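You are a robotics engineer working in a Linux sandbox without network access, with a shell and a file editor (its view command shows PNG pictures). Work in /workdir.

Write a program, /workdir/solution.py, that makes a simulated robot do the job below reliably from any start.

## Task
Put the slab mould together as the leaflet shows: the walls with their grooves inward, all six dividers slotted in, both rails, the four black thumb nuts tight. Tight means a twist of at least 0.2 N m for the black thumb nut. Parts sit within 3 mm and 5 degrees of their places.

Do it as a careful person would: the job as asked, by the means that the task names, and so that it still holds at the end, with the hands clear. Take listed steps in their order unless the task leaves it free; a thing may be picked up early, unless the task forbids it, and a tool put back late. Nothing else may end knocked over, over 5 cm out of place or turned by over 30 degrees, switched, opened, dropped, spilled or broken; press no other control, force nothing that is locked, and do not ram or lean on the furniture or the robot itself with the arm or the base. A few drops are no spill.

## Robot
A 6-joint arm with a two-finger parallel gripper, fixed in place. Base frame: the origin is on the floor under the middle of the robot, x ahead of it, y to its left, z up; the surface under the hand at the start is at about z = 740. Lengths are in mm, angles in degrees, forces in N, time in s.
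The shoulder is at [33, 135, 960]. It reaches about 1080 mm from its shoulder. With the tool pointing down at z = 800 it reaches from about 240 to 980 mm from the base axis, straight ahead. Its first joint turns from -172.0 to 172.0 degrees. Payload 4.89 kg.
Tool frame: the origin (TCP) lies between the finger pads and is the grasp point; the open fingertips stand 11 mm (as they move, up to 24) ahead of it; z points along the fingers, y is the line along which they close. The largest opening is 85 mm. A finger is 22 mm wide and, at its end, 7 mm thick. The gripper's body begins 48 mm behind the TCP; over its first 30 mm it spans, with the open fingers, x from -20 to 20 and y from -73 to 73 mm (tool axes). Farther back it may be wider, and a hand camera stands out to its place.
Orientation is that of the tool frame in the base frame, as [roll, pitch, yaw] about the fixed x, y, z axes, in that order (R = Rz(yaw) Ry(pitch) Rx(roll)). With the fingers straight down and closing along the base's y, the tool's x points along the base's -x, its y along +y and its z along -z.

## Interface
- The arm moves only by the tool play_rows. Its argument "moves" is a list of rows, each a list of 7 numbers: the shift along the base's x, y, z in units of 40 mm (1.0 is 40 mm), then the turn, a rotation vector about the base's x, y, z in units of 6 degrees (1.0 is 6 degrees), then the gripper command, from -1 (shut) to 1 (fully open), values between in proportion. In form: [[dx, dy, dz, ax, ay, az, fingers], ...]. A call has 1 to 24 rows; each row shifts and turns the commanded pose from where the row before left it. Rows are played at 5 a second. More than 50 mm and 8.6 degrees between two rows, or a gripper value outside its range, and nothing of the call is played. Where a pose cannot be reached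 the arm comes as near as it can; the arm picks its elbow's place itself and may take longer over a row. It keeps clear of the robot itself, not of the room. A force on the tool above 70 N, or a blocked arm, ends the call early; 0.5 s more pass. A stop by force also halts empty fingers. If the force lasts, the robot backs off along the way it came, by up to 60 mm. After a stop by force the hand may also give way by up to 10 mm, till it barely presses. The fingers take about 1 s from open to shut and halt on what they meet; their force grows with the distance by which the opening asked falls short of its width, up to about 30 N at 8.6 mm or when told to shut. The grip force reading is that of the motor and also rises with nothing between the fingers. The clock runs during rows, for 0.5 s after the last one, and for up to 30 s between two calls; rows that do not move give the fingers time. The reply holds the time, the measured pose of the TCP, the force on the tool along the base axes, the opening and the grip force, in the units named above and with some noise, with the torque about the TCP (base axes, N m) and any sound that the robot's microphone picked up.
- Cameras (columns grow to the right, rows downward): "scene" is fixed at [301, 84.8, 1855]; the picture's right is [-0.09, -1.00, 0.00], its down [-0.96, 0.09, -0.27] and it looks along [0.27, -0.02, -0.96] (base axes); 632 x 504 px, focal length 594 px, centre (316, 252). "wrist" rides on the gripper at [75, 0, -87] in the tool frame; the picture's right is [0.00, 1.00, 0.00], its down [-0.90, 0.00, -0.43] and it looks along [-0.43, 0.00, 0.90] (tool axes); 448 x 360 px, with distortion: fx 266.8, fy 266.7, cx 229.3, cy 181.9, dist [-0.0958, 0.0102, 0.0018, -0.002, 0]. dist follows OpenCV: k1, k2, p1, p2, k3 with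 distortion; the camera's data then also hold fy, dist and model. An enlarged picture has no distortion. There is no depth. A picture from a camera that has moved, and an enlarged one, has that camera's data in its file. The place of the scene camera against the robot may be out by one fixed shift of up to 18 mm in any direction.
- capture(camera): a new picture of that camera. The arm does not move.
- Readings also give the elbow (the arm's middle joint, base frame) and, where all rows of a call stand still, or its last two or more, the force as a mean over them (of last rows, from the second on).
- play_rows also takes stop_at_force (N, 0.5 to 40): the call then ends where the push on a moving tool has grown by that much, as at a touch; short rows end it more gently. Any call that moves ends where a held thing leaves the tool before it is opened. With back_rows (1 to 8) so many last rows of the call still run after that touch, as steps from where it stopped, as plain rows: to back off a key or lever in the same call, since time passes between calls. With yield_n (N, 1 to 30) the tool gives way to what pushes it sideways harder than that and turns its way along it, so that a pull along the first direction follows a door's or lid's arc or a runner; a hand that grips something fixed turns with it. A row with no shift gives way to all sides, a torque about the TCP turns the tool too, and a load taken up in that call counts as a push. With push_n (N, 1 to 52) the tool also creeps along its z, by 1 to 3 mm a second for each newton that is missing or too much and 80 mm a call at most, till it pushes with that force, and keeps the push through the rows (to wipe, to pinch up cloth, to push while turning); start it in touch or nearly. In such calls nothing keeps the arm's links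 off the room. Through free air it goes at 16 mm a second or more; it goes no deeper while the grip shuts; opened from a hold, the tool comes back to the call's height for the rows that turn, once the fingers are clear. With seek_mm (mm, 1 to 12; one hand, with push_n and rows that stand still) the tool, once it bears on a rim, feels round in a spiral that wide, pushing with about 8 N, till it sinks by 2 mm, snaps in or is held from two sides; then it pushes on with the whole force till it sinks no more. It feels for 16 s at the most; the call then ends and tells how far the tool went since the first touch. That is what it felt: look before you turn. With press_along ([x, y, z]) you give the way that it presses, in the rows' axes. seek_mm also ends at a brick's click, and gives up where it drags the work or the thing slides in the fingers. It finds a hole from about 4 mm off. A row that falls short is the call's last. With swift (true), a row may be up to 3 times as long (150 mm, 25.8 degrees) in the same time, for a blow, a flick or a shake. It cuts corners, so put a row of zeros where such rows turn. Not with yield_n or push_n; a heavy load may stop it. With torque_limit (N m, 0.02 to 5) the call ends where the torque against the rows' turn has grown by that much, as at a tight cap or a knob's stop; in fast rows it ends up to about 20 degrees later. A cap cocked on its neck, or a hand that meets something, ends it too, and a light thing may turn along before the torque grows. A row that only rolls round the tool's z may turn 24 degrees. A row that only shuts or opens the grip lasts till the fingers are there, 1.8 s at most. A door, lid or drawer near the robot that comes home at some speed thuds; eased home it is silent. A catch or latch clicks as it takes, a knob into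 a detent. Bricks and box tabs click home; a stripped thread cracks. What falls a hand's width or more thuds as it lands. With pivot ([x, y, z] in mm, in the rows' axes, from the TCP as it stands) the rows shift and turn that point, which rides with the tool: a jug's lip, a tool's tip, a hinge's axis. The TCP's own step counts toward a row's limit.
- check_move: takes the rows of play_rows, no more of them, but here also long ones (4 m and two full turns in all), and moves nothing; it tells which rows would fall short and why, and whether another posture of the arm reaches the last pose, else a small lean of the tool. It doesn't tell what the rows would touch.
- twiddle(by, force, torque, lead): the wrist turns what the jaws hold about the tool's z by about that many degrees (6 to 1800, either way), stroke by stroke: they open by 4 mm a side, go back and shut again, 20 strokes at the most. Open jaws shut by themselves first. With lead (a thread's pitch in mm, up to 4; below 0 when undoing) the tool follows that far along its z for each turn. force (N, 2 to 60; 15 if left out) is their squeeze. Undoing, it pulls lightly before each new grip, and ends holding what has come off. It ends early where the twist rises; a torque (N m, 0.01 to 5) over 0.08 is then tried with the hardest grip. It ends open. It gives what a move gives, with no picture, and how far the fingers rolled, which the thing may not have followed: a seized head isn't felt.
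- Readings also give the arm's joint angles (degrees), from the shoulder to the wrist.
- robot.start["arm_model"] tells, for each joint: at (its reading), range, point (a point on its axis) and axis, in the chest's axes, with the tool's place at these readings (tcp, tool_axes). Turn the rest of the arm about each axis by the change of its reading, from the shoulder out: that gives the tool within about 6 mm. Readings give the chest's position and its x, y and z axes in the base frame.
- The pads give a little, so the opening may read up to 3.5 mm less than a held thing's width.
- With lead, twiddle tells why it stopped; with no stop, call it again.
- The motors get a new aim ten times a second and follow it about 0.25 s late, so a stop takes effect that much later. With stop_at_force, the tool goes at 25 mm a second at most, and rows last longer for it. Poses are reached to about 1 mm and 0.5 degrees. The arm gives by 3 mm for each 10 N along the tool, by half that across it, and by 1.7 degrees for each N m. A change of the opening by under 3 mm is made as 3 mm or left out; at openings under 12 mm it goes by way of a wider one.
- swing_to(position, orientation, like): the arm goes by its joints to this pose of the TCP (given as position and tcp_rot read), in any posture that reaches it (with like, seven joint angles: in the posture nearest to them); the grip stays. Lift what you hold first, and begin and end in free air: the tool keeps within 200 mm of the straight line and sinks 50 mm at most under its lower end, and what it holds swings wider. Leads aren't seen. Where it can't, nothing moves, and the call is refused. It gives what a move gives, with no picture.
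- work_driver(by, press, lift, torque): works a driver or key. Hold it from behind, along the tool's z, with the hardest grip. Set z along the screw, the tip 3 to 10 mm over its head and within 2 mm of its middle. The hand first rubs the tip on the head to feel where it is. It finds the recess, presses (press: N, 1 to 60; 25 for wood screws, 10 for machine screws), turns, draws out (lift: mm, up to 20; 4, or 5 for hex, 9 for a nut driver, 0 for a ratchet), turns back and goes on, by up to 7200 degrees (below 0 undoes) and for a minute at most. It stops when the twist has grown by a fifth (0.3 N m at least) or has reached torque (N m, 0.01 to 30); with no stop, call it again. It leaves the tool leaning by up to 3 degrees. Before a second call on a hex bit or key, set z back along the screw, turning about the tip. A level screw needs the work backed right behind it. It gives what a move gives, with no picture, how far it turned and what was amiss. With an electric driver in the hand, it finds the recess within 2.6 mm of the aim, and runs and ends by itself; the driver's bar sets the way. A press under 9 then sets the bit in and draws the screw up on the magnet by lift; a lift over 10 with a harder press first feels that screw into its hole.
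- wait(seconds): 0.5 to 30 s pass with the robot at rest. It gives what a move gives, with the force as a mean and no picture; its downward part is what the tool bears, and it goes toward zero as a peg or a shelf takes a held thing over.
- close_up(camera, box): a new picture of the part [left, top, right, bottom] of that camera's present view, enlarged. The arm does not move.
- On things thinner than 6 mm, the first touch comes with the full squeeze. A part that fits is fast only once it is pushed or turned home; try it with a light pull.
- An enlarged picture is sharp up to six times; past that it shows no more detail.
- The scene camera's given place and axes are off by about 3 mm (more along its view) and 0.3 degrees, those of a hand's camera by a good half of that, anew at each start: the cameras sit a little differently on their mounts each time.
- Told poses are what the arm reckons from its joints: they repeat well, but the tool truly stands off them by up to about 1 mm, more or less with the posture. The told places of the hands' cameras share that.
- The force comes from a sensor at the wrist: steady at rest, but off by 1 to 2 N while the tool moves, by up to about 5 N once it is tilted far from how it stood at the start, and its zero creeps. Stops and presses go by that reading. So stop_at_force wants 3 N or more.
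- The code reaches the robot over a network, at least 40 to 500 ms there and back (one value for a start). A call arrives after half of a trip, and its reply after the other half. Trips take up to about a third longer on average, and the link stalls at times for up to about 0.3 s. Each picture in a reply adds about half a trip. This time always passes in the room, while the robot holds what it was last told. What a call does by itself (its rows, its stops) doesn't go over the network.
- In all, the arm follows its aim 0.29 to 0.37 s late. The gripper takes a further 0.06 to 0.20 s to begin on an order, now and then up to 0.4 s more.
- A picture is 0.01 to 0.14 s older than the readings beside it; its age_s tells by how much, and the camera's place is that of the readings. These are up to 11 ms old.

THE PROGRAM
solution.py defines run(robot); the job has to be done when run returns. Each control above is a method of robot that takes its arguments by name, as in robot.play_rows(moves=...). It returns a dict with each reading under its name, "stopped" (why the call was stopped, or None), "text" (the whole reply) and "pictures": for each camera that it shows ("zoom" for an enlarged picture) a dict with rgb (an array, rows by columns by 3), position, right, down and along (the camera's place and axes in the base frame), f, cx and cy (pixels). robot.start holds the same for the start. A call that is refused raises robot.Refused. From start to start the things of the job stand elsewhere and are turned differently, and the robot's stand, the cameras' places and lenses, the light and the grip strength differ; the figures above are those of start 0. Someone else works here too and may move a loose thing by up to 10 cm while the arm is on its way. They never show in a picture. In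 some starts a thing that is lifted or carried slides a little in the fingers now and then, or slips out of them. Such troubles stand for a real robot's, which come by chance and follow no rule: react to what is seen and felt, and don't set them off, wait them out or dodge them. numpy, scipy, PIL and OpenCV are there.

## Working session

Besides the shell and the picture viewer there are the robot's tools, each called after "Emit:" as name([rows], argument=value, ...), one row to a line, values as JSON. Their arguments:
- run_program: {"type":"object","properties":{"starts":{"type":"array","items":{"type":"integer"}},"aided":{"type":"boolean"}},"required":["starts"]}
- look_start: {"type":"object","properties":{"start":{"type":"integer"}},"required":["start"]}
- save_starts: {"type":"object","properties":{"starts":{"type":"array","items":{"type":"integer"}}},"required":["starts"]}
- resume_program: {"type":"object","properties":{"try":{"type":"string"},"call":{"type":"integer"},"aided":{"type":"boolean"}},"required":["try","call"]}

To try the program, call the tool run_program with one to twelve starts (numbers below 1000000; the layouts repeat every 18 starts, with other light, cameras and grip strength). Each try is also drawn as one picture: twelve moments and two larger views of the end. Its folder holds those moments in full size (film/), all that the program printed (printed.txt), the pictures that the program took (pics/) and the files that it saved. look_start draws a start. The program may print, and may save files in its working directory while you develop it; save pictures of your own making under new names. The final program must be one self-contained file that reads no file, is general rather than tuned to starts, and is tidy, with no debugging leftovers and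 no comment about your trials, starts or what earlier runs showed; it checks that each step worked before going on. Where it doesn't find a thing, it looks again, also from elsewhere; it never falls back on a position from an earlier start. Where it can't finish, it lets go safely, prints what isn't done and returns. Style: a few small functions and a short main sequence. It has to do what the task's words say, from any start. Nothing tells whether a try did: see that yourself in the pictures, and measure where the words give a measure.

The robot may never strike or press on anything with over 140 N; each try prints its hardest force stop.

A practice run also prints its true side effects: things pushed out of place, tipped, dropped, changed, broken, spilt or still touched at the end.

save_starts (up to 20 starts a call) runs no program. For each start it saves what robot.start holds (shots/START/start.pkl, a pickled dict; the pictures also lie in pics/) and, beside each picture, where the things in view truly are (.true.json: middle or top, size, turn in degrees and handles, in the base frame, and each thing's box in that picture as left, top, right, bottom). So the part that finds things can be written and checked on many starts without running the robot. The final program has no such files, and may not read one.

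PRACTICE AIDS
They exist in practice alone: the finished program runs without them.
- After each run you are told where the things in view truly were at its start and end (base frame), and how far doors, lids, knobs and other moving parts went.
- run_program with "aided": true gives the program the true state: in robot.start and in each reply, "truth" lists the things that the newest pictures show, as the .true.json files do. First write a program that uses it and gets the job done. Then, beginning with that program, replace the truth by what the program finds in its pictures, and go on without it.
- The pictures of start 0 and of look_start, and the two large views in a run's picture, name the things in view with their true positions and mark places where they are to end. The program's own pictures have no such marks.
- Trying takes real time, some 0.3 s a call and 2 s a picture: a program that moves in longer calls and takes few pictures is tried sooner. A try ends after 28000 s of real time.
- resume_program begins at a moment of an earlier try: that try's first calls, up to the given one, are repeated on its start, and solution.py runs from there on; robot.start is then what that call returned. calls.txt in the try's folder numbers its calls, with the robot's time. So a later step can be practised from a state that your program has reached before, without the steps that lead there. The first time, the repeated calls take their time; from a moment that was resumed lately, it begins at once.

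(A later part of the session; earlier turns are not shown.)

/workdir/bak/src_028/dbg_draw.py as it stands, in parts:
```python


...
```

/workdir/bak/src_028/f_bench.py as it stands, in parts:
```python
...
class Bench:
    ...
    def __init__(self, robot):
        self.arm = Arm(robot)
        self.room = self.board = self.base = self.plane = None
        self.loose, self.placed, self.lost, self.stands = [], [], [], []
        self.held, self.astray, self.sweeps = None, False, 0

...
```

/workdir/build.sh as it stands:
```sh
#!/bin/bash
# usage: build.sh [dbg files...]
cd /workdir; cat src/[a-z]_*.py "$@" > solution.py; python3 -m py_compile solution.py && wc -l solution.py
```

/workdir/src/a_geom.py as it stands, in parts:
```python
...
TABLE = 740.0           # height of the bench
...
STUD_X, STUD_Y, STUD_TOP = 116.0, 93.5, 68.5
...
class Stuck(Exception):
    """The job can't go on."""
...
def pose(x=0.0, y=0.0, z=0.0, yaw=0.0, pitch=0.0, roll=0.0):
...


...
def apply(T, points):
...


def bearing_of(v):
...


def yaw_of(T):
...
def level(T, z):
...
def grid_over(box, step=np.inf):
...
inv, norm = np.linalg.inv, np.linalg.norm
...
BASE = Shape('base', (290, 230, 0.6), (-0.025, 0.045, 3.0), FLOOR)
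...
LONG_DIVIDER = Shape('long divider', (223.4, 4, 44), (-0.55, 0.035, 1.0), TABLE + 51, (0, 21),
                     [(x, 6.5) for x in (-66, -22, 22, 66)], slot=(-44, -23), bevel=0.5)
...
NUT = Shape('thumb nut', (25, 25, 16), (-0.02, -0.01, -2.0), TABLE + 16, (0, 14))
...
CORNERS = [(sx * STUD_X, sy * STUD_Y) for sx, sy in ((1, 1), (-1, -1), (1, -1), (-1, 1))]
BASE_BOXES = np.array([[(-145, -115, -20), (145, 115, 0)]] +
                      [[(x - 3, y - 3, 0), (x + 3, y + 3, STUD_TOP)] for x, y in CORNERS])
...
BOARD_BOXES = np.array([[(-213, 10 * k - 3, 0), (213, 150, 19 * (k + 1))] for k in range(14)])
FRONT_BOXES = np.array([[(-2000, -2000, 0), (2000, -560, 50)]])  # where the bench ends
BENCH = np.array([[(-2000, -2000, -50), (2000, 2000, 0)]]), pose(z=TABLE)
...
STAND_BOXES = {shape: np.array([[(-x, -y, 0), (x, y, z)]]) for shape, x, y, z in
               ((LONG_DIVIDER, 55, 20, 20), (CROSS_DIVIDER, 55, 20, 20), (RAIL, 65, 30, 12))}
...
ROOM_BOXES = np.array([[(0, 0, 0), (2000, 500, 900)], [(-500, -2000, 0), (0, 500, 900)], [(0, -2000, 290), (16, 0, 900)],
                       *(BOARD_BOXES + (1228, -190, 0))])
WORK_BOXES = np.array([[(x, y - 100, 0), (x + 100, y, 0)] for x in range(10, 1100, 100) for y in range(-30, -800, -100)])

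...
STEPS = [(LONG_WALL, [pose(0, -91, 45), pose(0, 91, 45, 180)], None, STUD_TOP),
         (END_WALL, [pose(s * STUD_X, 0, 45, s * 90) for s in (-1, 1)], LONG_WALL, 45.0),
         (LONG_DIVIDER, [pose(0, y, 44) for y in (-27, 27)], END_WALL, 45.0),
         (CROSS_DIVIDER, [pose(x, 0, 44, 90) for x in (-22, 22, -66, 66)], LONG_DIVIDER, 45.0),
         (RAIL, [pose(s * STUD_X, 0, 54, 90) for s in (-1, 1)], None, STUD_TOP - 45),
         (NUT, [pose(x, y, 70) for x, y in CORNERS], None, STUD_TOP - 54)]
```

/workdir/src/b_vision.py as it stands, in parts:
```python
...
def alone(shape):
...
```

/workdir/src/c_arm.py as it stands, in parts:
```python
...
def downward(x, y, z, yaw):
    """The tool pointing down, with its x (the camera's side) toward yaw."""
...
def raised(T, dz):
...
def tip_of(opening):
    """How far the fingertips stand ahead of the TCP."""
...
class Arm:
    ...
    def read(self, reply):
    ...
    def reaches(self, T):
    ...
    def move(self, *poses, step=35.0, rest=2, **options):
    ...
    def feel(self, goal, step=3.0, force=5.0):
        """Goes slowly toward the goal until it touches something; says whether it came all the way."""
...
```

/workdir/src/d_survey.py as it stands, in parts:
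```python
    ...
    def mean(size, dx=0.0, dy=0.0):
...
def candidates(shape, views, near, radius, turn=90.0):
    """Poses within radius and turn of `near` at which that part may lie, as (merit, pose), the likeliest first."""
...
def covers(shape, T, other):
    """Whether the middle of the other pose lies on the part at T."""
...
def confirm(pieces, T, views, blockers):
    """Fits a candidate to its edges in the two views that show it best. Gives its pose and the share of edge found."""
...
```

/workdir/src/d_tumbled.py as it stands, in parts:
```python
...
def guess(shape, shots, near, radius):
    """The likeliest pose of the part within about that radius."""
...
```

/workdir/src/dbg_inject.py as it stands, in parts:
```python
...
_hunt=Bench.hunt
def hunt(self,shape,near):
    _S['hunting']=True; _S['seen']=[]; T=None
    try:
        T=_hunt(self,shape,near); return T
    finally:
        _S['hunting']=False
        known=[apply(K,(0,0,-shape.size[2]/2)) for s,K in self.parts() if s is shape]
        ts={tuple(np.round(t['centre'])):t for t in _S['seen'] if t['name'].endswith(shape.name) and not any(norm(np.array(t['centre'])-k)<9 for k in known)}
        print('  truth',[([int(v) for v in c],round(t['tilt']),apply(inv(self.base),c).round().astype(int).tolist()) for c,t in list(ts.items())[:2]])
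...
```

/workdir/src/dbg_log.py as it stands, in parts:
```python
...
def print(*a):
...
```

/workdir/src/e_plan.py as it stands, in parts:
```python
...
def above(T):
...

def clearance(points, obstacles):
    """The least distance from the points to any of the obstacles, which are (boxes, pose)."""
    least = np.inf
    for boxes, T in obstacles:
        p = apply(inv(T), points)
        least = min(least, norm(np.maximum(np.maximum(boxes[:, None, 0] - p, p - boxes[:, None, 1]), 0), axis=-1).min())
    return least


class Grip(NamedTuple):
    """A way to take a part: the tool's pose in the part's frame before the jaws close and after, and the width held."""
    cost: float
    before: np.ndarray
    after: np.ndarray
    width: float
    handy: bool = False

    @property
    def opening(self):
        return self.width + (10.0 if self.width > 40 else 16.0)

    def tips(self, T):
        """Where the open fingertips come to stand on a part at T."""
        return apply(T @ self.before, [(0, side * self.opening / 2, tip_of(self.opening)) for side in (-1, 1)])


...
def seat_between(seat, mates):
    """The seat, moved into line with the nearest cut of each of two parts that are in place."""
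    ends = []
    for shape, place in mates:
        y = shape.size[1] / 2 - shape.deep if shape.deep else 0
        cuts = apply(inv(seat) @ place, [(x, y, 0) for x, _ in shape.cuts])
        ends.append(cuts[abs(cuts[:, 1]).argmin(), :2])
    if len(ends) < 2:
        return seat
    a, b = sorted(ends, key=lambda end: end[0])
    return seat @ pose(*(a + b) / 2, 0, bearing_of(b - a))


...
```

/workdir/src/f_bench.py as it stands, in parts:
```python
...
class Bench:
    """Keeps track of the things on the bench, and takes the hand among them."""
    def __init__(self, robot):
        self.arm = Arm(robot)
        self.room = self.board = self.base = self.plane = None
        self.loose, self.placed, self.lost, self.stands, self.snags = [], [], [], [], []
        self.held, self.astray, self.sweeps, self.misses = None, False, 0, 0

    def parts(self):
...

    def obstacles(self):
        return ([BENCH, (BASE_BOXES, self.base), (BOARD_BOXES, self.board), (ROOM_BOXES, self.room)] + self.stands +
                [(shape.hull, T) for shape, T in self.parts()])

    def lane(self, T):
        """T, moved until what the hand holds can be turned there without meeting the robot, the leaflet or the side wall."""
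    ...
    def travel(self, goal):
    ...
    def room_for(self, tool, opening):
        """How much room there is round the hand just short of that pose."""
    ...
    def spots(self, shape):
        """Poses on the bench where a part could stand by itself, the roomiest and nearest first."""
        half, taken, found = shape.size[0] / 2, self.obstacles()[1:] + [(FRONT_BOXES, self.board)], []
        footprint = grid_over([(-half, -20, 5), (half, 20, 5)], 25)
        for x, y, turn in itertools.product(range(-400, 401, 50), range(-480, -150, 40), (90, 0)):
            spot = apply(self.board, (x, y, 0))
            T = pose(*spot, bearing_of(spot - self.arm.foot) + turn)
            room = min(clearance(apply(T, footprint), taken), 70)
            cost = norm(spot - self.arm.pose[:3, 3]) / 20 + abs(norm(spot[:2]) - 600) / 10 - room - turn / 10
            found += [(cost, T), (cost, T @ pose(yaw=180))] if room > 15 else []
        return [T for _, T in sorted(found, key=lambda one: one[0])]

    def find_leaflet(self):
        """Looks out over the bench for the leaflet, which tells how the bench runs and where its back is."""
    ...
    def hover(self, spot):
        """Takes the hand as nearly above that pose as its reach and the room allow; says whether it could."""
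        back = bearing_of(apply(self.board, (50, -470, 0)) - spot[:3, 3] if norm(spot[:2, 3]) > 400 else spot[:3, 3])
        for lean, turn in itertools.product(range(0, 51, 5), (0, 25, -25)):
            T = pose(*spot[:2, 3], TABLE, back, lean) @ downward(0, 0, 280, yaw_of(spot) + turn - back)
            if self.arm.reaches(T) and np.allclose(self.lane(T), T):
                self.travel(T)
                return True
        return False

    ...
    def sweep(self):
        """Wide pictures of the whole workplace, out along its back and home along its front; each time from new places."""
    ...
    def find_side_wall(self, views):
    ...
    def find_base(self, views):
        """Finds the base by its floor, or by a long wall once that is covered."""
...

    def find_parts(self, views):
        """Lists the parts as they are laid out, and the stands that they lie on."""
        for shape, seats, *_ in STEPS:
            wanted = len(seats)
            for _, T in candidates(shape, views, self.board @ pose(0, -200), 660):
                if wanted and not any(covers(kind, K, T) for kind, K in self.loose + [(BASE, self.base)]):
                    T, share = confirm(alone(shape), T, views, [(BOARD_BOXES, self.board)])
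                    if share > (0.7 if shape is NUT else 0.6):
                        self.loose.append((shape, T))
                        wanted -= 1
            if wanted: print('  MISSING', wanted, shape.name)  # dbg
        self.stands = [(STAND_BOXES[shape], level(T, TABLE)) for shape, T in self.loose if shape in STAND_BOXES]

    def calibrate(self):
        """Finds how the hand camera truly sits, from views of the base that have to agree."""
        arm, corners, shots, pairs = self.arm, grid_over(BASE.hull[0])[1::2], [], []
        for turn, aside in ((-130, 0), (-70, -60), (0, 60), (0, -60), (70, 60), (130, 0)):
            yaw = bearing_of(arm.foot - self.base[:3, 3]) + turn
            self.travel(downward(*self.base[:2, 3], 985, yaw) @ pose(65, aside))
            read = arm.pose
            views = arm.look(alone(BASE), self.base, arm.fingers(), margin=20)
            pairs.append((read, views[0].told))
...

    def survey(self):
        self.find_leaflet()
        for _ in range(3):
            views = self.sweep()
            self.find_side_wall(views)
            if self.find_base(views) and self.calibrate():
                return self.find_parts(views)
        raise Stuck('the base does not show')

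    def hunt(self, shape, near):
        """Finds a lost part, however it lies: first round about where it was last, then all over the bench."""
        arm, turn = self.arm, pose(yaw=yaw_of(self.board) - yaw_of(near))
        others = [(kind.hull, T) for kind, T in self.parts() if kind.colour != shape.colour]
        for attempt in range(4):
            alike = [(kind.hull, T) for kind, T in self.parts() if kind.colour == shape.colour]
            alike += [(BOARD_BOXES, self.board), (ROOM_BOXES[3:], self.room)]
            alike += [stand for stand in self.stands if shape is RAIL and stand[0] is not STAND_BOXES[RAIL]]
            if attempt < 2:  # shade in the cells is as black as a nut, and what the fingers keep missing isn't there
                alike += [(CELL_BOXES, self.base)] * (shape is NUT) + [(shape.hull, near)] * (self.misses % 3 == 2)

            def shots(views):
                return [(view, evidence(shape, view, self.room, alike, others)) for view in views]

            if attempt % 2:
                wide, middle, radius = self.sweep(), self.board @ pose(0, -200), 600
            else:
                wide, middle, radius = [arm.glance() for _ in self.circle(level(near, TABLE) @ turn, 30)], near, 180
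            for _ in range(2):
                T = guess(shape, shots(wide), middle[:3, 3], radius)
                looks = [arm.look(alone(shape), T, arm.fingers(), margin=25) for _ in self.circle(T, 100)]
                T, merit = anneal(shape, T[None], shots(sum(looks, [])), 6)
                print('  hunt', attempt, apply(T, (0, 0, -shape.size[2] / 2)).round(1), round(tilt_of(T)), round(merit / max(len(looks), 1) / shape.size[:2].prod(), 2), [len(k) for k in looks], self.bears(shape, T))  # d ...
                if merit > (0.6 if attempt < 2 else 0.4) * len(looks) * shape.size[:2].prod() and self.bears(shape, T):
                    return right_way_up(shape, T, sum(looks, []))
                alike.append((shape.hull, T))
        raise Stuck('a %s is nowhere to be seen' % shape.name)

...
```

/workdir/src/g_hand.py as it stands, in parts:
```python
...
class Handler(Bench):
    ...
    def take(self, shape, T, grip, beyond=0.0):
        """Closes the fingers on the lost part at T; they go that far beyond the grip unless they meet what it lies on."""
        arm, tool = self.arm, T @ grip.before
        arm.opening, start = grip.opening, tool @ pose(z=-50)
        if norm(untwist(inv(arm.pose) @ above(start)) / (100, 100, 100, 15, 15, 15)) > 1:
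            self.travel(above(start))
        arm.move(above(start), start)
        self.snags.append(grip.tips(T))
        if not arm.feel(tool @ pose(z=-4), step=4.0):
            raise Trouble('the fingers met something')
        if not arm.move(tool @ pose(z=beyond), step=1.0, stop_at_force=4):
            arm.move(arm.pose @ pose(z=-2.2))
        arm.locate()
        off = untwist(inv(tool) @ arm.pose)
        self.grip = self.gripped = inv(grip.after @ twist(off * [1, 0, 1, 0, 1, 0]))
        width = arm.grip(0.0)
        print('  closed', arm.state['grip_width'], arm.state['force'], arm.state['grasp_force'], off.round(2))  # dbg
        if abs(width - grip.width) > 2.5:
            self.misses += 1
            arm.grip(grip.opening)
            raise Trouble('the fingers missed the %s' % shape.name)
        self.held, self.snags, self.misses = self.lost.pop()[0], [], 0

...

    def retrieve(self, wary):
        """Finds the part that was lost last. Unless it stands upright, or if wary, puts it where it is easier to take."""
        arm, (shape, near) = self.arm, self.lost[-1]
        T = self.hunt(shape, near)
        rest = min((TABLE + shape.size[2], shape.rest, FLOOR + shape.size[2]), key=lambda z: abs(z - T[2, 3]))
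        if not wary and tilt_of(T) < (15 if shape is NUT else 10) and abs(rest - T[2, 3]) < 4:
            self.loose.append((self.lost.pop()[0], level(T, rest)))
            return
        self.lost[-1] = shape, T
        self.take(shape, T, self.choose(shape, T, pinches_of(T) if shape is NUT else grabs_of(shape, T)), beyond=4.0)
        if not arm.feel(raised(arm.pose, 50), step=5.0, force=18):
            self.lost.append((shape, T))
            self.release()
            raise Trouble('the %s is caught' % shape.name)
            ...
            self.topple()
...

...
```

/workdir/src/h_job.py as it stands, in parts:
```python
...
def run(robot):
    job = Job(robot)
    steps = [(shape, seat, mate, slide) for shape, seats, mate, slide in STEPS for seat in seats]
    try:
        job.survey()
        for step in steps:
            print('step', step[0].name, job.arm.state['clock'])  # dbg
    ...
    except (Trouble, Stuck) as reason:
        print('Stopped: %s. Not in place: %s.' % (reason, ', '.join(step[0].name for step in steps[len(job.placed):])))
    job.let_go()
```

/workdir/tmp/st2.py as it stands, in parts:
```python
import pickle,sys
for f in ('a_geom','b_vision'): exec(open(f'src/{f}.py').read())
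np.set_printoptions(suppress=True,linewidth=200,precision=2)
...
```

```bash
cd /workdir && python3 tmp/tr.py 800 runs/031_start14[4579] runs/031_start15[5789] runs/031_start161 | sed -e 's/ \[[12], [12], [12], [12]\] True//g; s/ <truth \[(\[[^>]*>//g; s/!injected//g; s/\[[-0-9. ]*\] \[[-0-9. ]*\]>/>/g' | grep -vE "^TN [0-9]+ w2[56].[0-9] z[0-9.!]+ tw\([-0-9.]+T\) p[-0-9.]+ <again" | cut -c1-300
```

```text
== runs/031_start144
LW 215 w24.0 <DROP >
  <hunt 0 [659.6 218 763.6] 98 2.12> g(r9.9,c0.1,w45,F,t9) w44.8 <DROP >
  <hunt 0 [668.1 225.7 751.7] 89 1.66> g(r4.4,c0.9,w45,F,t1) w44.8 <toppled 24.0> <down 0 15.7 > <lerr [0.4 0.1] 180> w24.0 <DROP >
  <hunt 0 [605.6 271.5 751.6] 89 2.29> g(r22.5,c-0.7,w45,F,t1) w44.8 <toppled 28.0> <down 0 15.7 > w24.0 z0.5 p0.3
EW 730 L0.89 w16.0 <DROP >
  <hunt 0 [656.7 40.4 810.6] 21 1.85> g(r30.6,c-2.7,w16,F,t21) w16.0 <down 0 3.5 > w16.0 z0.1 p0.3
R 1452 L0.04 <lerr [-24.4 55.4] 0>
 !it is not as it was <hunt 0 [802.1 161.5 745.1] 7 1.78> w20.0 z0.4 p0.2
R 1608 L0.06 <lerr [-25 2] 0>
 !it is not as it was <hunt 0 [758.7 354 755.7] 4 1.63> w20.0 z0.2 p0.2
TN 2271 g(r6.2,c6.2,w25,F,t6) L0.82 g(r6.1,c6.2,w25,F,t6) w26.0
 !it needs a better grip <down 0 0.0 > w25.2 z5.1! tw(-0.6T) p-0.1
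TN 2555 g(r6.2,c6.2,w25,F,t6) L0.85 g(r6.1,c6.2,w25,F,t6) w25.6
 !it needs a better grip <down 0 -0.4 > w25.6 z5.3! tw(0.2T) p0.3 <again 1.0 2 the twist at the wrist rose to the torque asked for> <again 0.0 2 the twist at the wrist rose to the torque asked for> <again 0.0 2 the twist at the wrist rose to the torque asked for> <again 0.0 2 the twist at the wrist 
 !
== runs/031_start145
LW 104 w0.0
 !the fingers missed it <hunt 0 [516.6 305.4 762.9] 0 1.69> w24.0 z1.3! p0.2
LW 268 w24.0 <DROP >
  <hunt 0 [410.8 305.1 762.4] 0 1.65> w24.0 <DROP >
  <hunt 0 [534.6 154.6 762.6] 0 1.83> g(r11.3,c-3.5,w24,F,t0) w24.0 <down 0 3.9 > w24.0 z0.7 p-0.1
EW 562 w16.1 <DROP >
  <hunt 0 [773 -287.2 761.8] 1 1.66> w16.1 <DROP >
  <hunt 0 [655.2 -167.9 782.8] 89 2.09> g(r6.6,c5,w45,F,t10) w44.9 <down 90 8.0 > <hunt 0 [491.4 346.4 748.2] 88 3.67> g(r14.5,c-0.6,w45,F,t2) w45.1 <toppled 15.6> <down 0 16.0 > w16.1 z0.4 p0.2
LD 1053 <lean [-8.3 -5.2 -0.1 -0.2 -0 -0 ] 0.81> <lean [1.1 -5 -0.9 7.1 0.1 0 ] 0.83> L0.83 <lerr [0.6 -1.3] 7> w4.0 z0.1 p0.1
LD 1123 <lean [-3 -1.6 0.1 -0.2 0 -0.7] 0.67> <lean [-1.8 2.8 -0.3 -6.1 -0.1 -0.7] 0.64> L0.64 <lerr [-2.4 -0.5] 10>
 !it is not as it was <hunt 0 [689.7 -316.9 776.8] 9 5.22> g(r17.1,c-2.5,w4,F,t9) w4.0 <down 0 3.7 > w4.0 z0.3 p-0.2
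TN 2110 g(r6.2,c6.2,w25,F,t6) L0.88 g(r6.1,c6.2,w25,F,t6) w25.5
 !it needs a better grip <down 0 0.0 > w25.5 z5.6! tw(1.1T) p0.2
== runs/031_start147
LW 183 w23.9 <rim [0.2 0.3 68.5] [0.6, -0.5, 0.2]> <seek [-0.9 -1.3 0.1] [-0.2, 0.4, 1.8] it sank and bears again, or is h> z0.1! p0.6
LD 464 w3.9 <DROP >
  <hunt 0 [455.1 -572.2 742.5] 87 14.87> g(r2.8,c10.2,w44,F,t3) w0.0
 !the fingers missed it <hunt 0 [438.6 -568.6 742.1] 88 13.86> g(r3,c11,w44,F,t2) w43.7 <down 90 21.1 > <hunt 0 [635.6 -398.5 742 ] 91 15.68> g(r3.8,c1.7,w44,F,t1) w43.9
 !stopped in row 4: the held thing left the tool <hunt 0 [653.1 -411.4 742.2] 91 15.51> g(r3.6,c1.9,w44,F,t1) w43.9 <DROP >
  <hunt 0 [671.2 -423.9 742.5] 91 15.4 ...(1481)
CD 1219 <lean [-1.6 -5.5 -0 0 0 -3.6] 0.11> <lean [4.5 -13.3 0.9 -5.1 0.2 2.8] 0.95> <lerr [2.1 1.8] 0> w3.9 z-0.2 p-0.1
CD 1286 <lean [2.3 -7.1 -0 -0 -0 2.9] 0.21> <lean [2.7 14.4 1.6 4.1 -0.1 3 ] 1.0> <lerr [0.7 0.3] 5> g(r0,c26.1,w4,T,t0) w3.9
 !stopped in row 5: the held thing left the tool <hunt 0 [304.8 -452.3 768.9] 1 2.3> w3.9 z-0.1 p0.1
CD 1416 <lean [-0.5 -8.5 -0 -0 -0 3 ] 0.21> <lean [1.6 11.7 1.3 4.6 -0.1 2.5] 0.88> L0.88 <lerr [0.4 0.5] 5> g(r0,c26.1,w4,T,t0) w3.9
 !stopped in row 7: the held thing left the tool <hunt 0 [328.2 -472.1 768.6] 1 2.38> w3.9 z0.2 p-0
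CD 1548 <lean [5.6 -7.8 -0 -0 -0 2.1] 0.21> <lean [-12.3 -8.6 -0.8 4.8 -0.1 2 ] 0.21> L0.21 <lerr [-12.1 -22.4] 0>
 !it is not as it was <hunt 0 [362.7 -483.8 768.8] 1 3.26> w3.9 z-0.7 p0
TN 2393 g(r6.2,c6.2,w25,F,t6) g(r6.1,c6.2,w25,F,t6) w25.3
 !it needs a better grip <down 0 -0.1 > w26.0 z4.5! tw(1T) p-0
TN 2698 g(r6.2,c9.8,w25,F,t24) L0.82 g(r6.2,c9.8,w25,F,t24) w25.5
 !it needs a better grip <down 0 -1.0 > w25.5 z5.2! tw(-0.3T) p0.4
== runs/031_start149
LW 111 w24.1 <DROP >
  <hunt 0 [483.1 -24 762.2] 0 1.71> w24.1 <DROP >
  <hunt 0 [484.4 -26 762.1] 0 1.71> g(r8.1,c-3.4,w24,F,t0) w24.1 <down 0 3.9 > w24.1 z0.2 p1.1
LW 423 w24.1 <DROP >
  <hunt 0 [609.6 171.9 762.7] 1 1.64> <lerr [-0.2 -1.8] 0> w24.1 z0.3 p0.7
LD 819 w4.1 <DROP >
  <hunt 0 [681.5 -447 781.9] 0 4.18> w4.1 z-0.6 p0.6
CD 1189 w4.1
 !stopped in row 5: the held thing left the tool <hunt 0 [517 -428.5 768.7] 0 1.85> w4.1
 !stopped in row 3: the held thing left the tool <hunt 0 [517.6 -428.9 768.6] 0 2.65> g(r12.2,c-3.4,w4,F,t0) w4.1 <down 0 4.3 > w4.1 z0.4 p0.8
TN 1625 L0.03
 !it is not as it was <hunt 0 [495.3 50.2 747.7] 5 0.71> w25.9 z4.5! tw(0.8T) p0.9
== runs/031_start155
EW 298 g(r0,c26,w16,T,t0) w15.9 <rim [-0.4 0.1 44.1] [-0.2, -0.9, 1.1]> <seek [-1.7 0.9 0.4] [7.3, -0.8, -1.7]> z0.4 p-0.2
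LD 385 w4.1 <DROP >
  <hunt 0 [659.2 -57.9 781.8] 2 5.64> <lean [3.4 -0.1 -0.4 -0.3 -0.1 -0.1] 0.87> <lean [3.9 -0.4 -0.4 1.9 -0.1 -0.1] 0.88> L0.88 w4.1 <DROP >
  <hunt 0 [629.5 136.5 785.1] 87 12.02> g(r18.9,c0.7,w44,F,t13) w44.0 <toppled 3.7> <down 0 23.3 > w4.1 z-0.6 p0
CD 855 w4.1 <DROP >
  <hunt 0 [524 -144.5 769 ] 0 2.08> w4.1 H(-0.5,-3.8,0.3|1.00) H(-0.5,-3.8,0.3|1.00) z-1.2 p0.1
CD 996 w4.1 <DROP >
  <hunt 0 [490.9 -146 768.7] 4 2.61> <lean [0.4 0.2 -0.6 -0 0 0 ] 0.8> <lean [0.4 0.3 -0.6 -4.2 0 0.1] 0.99> <lerr [0.7 0.8] 4> w4.1 H(-0.3,-3,0.1|0.97) z-1.4 p-0.1
TN 1901 g(r6.2,c7.4,w25,F,t12) w25.5
 !it needs a better grip <down 0 -0.7 > w25.5 z5.4! tw(-0.3T) p0
== runs/031_start157
LW 93 w24.1 <DROP >
  <hunt 0 [512.6 285.8 762.7] 0 1.66> w0.0
 !the fingers missed it <hunt 0 [438.2 301.5 762.4] 0 1.7> g(r19.7,c-3.4,w24,F,t0) w24.1 <down 0 4.3 > w24.1 <DROP >
  <hunt 0 [453.4 162.4 762.4] 0 1.76> g(r19.8,c-4.8,w24,F,t0) w24.1 <down 0 4.0 > <lerr [-2 -1.3] 180> w24.1
 !stopped in row 3: the held thing left the tool <hunt 0 [450.1 267.1 762.3] 1 1.78> <lerr [-1.1 -0.7] 180> w24.1 <DROP ...(1248)
LW 733 w24.1 <DROP >
  <hunt 0 [620.4 272.3 775.5] 8 1.76> g(r16.1,c-4,w24,F,t8) w24.1 <down 0 4.2 > <lerr [1.7 1.5] 0> w24.1 z0.2 p-0
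EW 957 w16.0
 !stopped in row 8: the held thing left the tool <hunt 0 [783.3 -345.9 762.3] 0 1.66> w16.0
 !stopped in row 6: the held thing left the tool <hunt 0 [772.1 -335.6 749.9] 84 3.04> g(r13.2,c-0.2,w45,F,t6) w44.9 <toppled 15.6> <down 0 -12.3 > <lerr [1.6 1.1] 180> w16.0 H(0.4,-3.4,-0|0.97) H(0.5,-3.5,-0|0.82) z0.3 p0.3
LD 1227 <lean [-0.1 0.8 -0.9 0.1 0 -0 ] 0.89> <lean [-0.5 0.9 -0.3 -1 0 -0.1] 0.93> w4.1 z-0.8 p0
CD 1351 <lerr [-0.7 -1.8] 0> w4.1 z-0.8 p-0.3
R 1587 L0.03 <lerr [10.6 22.6] 0>
 !it is not as it was <hunt 0 [690.7 307.4 757.1] 5 1.72> g(r0,c26.1,w20,T,t0)
 !the fingers met something <hunt 0 [690.9 308.5 756.5] 4 1.74> g(r0,c27.4,w20,F,t4) w0.0
 !the fingers missed it <hunt 0 [701.9 306.9 756.1] 2 1.17> g(r0,c28.2,w20,F,t2)
 !the fingers met something <hunt 0 [701.9 306.5 756.4] 1 1.16> g(r0,c29.1,w20,F,t1)
 !the fingers met something <hunt 0 [702.1 306.1 756.3] 1 1.14> < ...(1375)
R 2169 L0.12 <lerr [11.8 40.7] 5>
 !it is not as it was <hunt 0 [763.1 297.5 752 ] 6 1.45> g(r5.2,c3.4,w20,F,t6) w20.1 <down 0 1.7 > w20.1 H(0.3,2,1.2|0.99) z0 p0.4
TN 3459 L0.88 w25.8 H(-0.2,-2.2,0|1.00) H(-0.3,-2.3,0|1.00) <rim [-0.2 0.3 12.7] [-0.2, -0.9, 0.8]> <seek [1.3 -0.8 3.8] [0.4, -1.2, 0.9] it sank and bears again, or is h> z3.8! tw(-0.1T) p-0.3
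== runs/031_start158
CD 704 w3.9 <DROP >
  <hunt 0 [556.6 -535.9 767.9] 1 2.18> w3.9 z0.9! p0.2
CD 857 w3.9 <DROP >
  <hunt 0 [603.1 -371.5 741.4] 90 9.22> g(r1.8,c10,w44,F,t24) w44.0 <toppled 0.0>
 !it has left the fingers <hunt 0 [385.7 44.6 741.6] 90 9.97> g(r3.9,c1.5,w44,F,t0) w44.0 <DROP >
  <hunt 0 [448.8 -36.1 741.8] 90 9.48> g(r3.8,c7.2,w44,F,t0) w44.0 <DROP >
  <hunt 0 [569.1 177.9 741.2] 90 9.19> g(r3.2,c7,w44,F,t0) w44.0
 !stopped in row 6: the held thing left the tool
 !it has left the fingers <hun ...(1000)
TN 1590 L0.79 w25.5 H(0.9,-2.5,0|1.00) <rim [0.1 -0.2 12 ] [0.3, 0.8, 0.2]> <seek [1.2 -0.8 3.8] [0.1, 1.5, 0.1] it sank and bears again, or is h> z3.8! tw(-0.9T) p0
== runs/031_start159
LW 89 w24.0 H(0.3,3,-2.2|0.87) H(0.2,2.4,-2.1|0.92) <rim [0.2 -0.2 54.3] [0.1, 0.1, -1.7]> <seek [1.1 0.1 1.4] [4.7, 1.7, 6.8]> z1.4 p0.1
LW 198
 !the fingers met something <hunt 0 [632.4 178.8 762.8] 0 1.65> w24.0 z0.7 p0.1
EW 379 w16.0 <DROP >
  <hunt 0 [507.9 -229 815.6] 25 1.35> g(r22.6,c-2.3,w16,F,t25) w16.0 <down 0 4.0 > w16.0 z0! p0
LD 613 w4.0 <DROP >
  <hunt 0 [533.8 -374.4 741.9] 89 15.48> g(r2.1,c9.6,w44,F,t24) w44.0 <down 90 21.6 > <hunt 0 [539.6 157.4 741.8] 89 15.25> g(r3.6,c1.9,w44,F,t1) w44.0 <toppled 4.0> <down 0 23.3 > w4.0 <DROP >
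  <hunt 0 [540.4 158.4 761.6] 0 6.31> g(r25.2,c-3.4,w4,F,t0) w4.0 <down 0 4.3 > w4.0 z0.3 p-0.2
CD 1028 <lean [-3.7 0.2 0.1 0 -0 0.1] 0.84> <lean [18.7 0.3 -0.5 -0.2 0 0 ] 1.0> w4.0 z0.2 p-0.1
R 1253 w20.0 <DROP >
  <hunt 0 [717 116.9 756.5] 3 1.36> w20.0 z0.3 p-0
TN 1674 g(r6.2,c6.3,w25,F,t6) L0.86 g(r6.1,c6.3,w25,F,t6) w25.6
 !it needs a better grip <down 0 -0.2 > w25.6 z5! tw(-0.2T) p-0
TN 2134 g(r6.2,c6.2,w25,F,t6) g(r6.1,c6.2,w25,F,t6) w25.2
 !it needs a better grip <down 0 -0.8 > w26.0 z5.1! tw(0.7T) p0
== runs/031_start161
LW 89 w23.9 H(0.4,2.6,-1.6|0.84) H(0.4,2.5,-1.5|0.86) H(0.3,2.6,-1.5|0.86)
 !it keeps sliding in the fingers <down 0 0.8 > w23.9
 !stopped in row 3: the held thing left the tool <hunt 0 [390.7 -232.3 762.6] 0 1.65> w23.9 <DROP >
  <hunt 0 [391.8 -232.1 762.8] 0 1.66> g(r20.3,c-4.7,w24,F,t0) w23.9 <down 0 3.0 > w23.9 <DROP >
  <hunt 0 [390.3 -229 762.5] 1 1.65> w23.9 z1.4 p0.5
LW 537 g(r20.3,c13.6,w24,F,t36) <lerr [-2 1] 0> g(r20.8,c13.6,w24,F,t36) w23.9
 !it needs a better grip <DROP >
  <hunt 0 [1039.7 -245.3 751.9] 90 2.47 [2, 2] True> g(r8,c11.7,w45,F,t12) w44.8 <down 90 -0.6 > <hunt 0 [797.1 31 751.9] 90 2.06> g(r23,c-0.8,w45,F,t0) w44.8 <toppled 24.4> <down 0 15.7 > w23.9 H(-1.8,-3.4,-3.3|0.96) H(-1.9,-3.7,-3.5|0.97) <rim [0.3 0.1 68.4] [-0.2, 0.2, 0.9]> <seek [3.2 1.1 58 ] [
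LD 967 w4.1 <DROP >
  <hunt 0 [376.5 -592.9 781.9] 0 4.93> w4.1 z-0.3 p0.2
R 1427 L0.06 <lerr [1.7 -4.4] 0>
 !it is not as it was <hunt 0 [878.5 -208.4 754 ] 1 1.63> w20.0 z0.7 p0.6
TN 1554 w25.6 <rim [0.2 0.3 12.9] [-0.5, -0.1, 0.7]> <seek [0.3 -1.2 4.9] [-0.2, -0.1, 0.9] it sank and bears again, or is h> z4.9! tw(-0.1T) p0.4
```

```bash
cd /workdir && python3 - <<'E'
def sub(f,a,b):
    s=open(f).read(); assert s.count(a)==1,(f,a,s.count(a)); open(f,'w').write(s.replace(a,b))
A,B,C,D,T,P,F,G,H=['src/%s.py'%n for n in ('a_geom','b_vision','c_arm','d_survey','d_tumbled','e_plan','f_bench','g_hand','h_job')]
sub(A,"[[(x, y - 100, 0), (x + 100, y, 0)] for x in range(10, 1100, 100) for y in range(-30, -800, -100)]","[[(x, y - 95, 0), (x + 100, y, 0)] for x in range(10, 1100, 100) for y in range(-30, -700, -95)]")
s=open(P).read(); a=s.index('def clearance('); b=s.index('class Grip(')
s=s[:a]+'''def gaps(points, obstacles):
    """The distance from each point to the nearest of the obstacles, which are (boxes, pose)."""
    least = np.inf
    for boxes, T in obstacles:
        p = apply(inv(T), points)
        outside = np.maximum(np.maximum(boxes[:, None, 0] - p, p - boxes[:, None, 1]), 0)
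        least = np.minimum(least, norm(outside, axis=-1).min(0))
    return least


def clearance(points, obstacles):
    return gaps(points, obstacles).min()


def way_out(points, yaw, obstacles):
    """The shift along the bench that best takes these points into the open."""
    def crowding(shift):
        along = np.array([gaps(points + k * shift, obstacles) for k in (0.2, 0.4, 0.6, 0.8, 1)])
        return 50 * (along == 0).sum() + np.maximum(25 - along[-1], 0).sum() + abs(norm(shift) - 40) / 5

    return min((apply(pose(yaw=yaw + turn), (far, 0, 0)) for turn in range(0, 360, 15) for far in (15, 40, 100)), key=crowding)


'''+s[b:]
open(P,'w').write(s)
sub(P,"""    return seat @ pose(*(a + b) / 2, 0, bearing_of(b - a))
""","""    play = 1.4 * (mates[0][0] is LONG_DIVIDER)  # their slots are wide enough to take up some skew
    return seat @ pose(*(a + b) / 2, 0, bearing_of(b - a) - np.clip(bearing_of(b - a) / 2, -play, play))
""")
sub(F,"self.held, self.astray, self.sweeps, self.misses = None, False, 0, 0","self.held, self.astray, self.sweeps = None, False, 0")
sub(F,"""    def obstacles(self):
        return ([BENCH, (BASE_BOXES, self.base), (BOARD_BOXES, self.board), (ROOM_BOXES, self.room)] + self.stands +
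                [(shape.hull, T) for shape, T in self.parts()])
""","""    def obstacles(self, flat=False):
        \"\"\"All that is in the way, as (boxes, pose). For a thing that lies flat on the bench, its edge takes the place of its top.\"\"\"
        fixed = [(FRONT_BOXES, self.board) if flat else BENCH, (BOARD_BOXES, self.board), (ROOM_BOXES, self.room)]
        return fixed + self.stands + [(BASE_BOXES, self.base)] + [(shape.hull, T) for shape, T in self.parts()]
""")
sub(F,"self.obstacles()[1:] + [(FRONT_BOXES, self.board)], []","self.obstacles(flat=True), []")
sub(F,"""            if self.arm.reaches(T) and np.allclose(self.lane(T), T):
""","""            hand = T @ pose(z=-120 * (lean > 25))
            if self.arm.reaches(T) and norm(T[:2, 3]) > 385 and np.allclose(self.lane(hand), hand):
""")
s=open(F).read(); a=s.index('    def find_parts('); b=s.index('    def calibrate(')
s=s[:a]+'''    def find_parts(self, views):
        """Lists the parts as they are laid out, and the stands that they lie on; says whether that is all of them."""
        for shape, seats, *_ in STEPS:
            for _, T in candidates(shape, views, self.board @ pose(0, -200), 660):
                wanted = len(seats) > sum(kind is shape for kind, _ in self.loose) and apply(inv(self.board), T[:3, 3])[1] > -590
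                if wanted and not any(covers(kind, K, T) for kind, K in self.loose + [(BASE, self.base)]):
                    T, share = confirm(alone(shape), T, views, [(BOARD_BOXES, self.board)])
                    if share > (0.6 if shape is NUT else 0.52):
                        self.loose.append((shape, T))
        self.stands = [(STAND_BOXES[shape], level(T, TABLE)) for shape, T in self.loose if shape in STAND_BOXES]
        if len(self.loose) < 16: print('  MISSING', 16 - len(self.loose))  # dbg
        return len(self.loose) == len(SEATS)

'''+s[b:]
a=s.index('    def survey('); b=s.index('    def hunt(')
s=s[:a]+'''    def survey(self):
        self.find_leaflet()
        for _ in range(3):
            views = self.sweep()
            self.find_side_wall(views)
            if (self.plane is not None or self.find_base(views) and self.calibrate()) and self.find_parts(views):
                return
        if self.plane is None:
            raise Stuck('the base does not show')

'''+s[b:]
open(F,'w').write(s)
sub(A,"""         (NUT, [pose(x, y, 70) for x, y in CORNERS], None, STUD_TOP - 54)]
""","""         (NUT, [pose(x, y, 70) for x, y in CORNERS], None, STUD_TOP - 54)]
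SEATS = [(shape, seat, mate, slide) for shape, seats, mate, slide in STEPS for seat in seats]
""")
sub(H,"    steps = [(shape, seat, mate, slide) for shape, seats, mate, slide in STEPS for seat in seats]\n","")
sub(H,"for step in steps:","for step in SEATS:")
sub(H,"for step in steps[len","for step in SEATS[len")
sub(F,"[(shape.hull, near)] * (self.misses % 3 == 2)","[(shape.hull, near)] * (len(self.snags) % 5 == 4)")
sub(F,"            for _ in range(2):\n                T = guess(","            for _ in range(2 if wide else 0):\n                T = guess(")
sub(G,"            self.misses += 1\n","")
sub(G,"self.held, self.snags, self.misses = self.lost.pop()[0], [], 0","self.held, self.snags = self.lost.pop()[0], []")
sub(G,"""    def retrieve(self, wary):""",'''    def drag(self, shape, T):
        """Presses the shut fingers on a part that they have no room to grip, and draws it into the open."""
        arm, points = self.arm, apply(T, grid_over(shape.hull[0], 12))
        shift, middle = way_out(points, yaw_of(T), self.obstacles(flat=True)), points.mean(0)
        self.snags.append(middle[None])
        tools = [downward(*middle[:2], points[:, 2].max() + tip_of(0) + 10, yaw) for yaw in range(0, 360, 15)]
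        tools.sort(key=lambda tool: -min(self.room_for(pose(*k * shift) @ tool, 0.0) for k in (0, 0.5, 1)))
        for tool in filter(self.admits, tools):
            arm.opening = 0.0
            self.travel(above(tool))
            arm.move(raised(tool, 15))
            if not arm.feel(raised(arm.pose, TABLE + 1 - arm.lowest)) and arm.pose[2, 3] < tool[2, 3]:
                arm.move(pose(*shift) @ arm.pose, step=5.0, rest=0, push_n=7)
            print('  drag', middle.round(), shift.round(), (arm.pose - tool)[:3, 3].round(1), arm.state['force'], arm.state['stopped'])  # dbg
            return

    def retrieve(self, wary):''')
sub(G,"""        T = self.hunt(shape, near)
""","""        T = self.hunt(shape, near)
        self.lost[-1] = shape, T
        if len(self.snags) % 5 == 2 and apply(T, shape.hull[0])[:, 2].mean() < TABLE + 25:
            return self.drag(shape, T)
""")
sub(G,"""            return
        self.lost[-1] = shape, T
""","""            return
""")
open('src/dbg_drag.py','w').write('''

_play2=Arm.play
def play2(self,rows,**o):
    try: return _play2(self,rows,**o)
    except Trouble as t:
        if 'injected' in str(t): _S['job'].snags=[np.zeros((1,3))]*2
        raise
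Arm.play=play2
P_DROP,MAX_DROPS,ROWS=0.5,5,(8,22)
''')
E
cat src/dbg_nonut.py; cat > src/dbg_nonut.py <<'E'


SEATS=SEATS[:13]
_fp=Bench.find_parts
Bench.find_parts=lambda self,views: (_fp(self,views),len(self.loose)==16)[1]
E
./build.sh src/dbg_draw.py src/dbg_log.py src/dbg_inject.py src/dbg_drag.py src/dbg_nonut.py
```

```text
del STEPS[-1]
1619 solution.py
```

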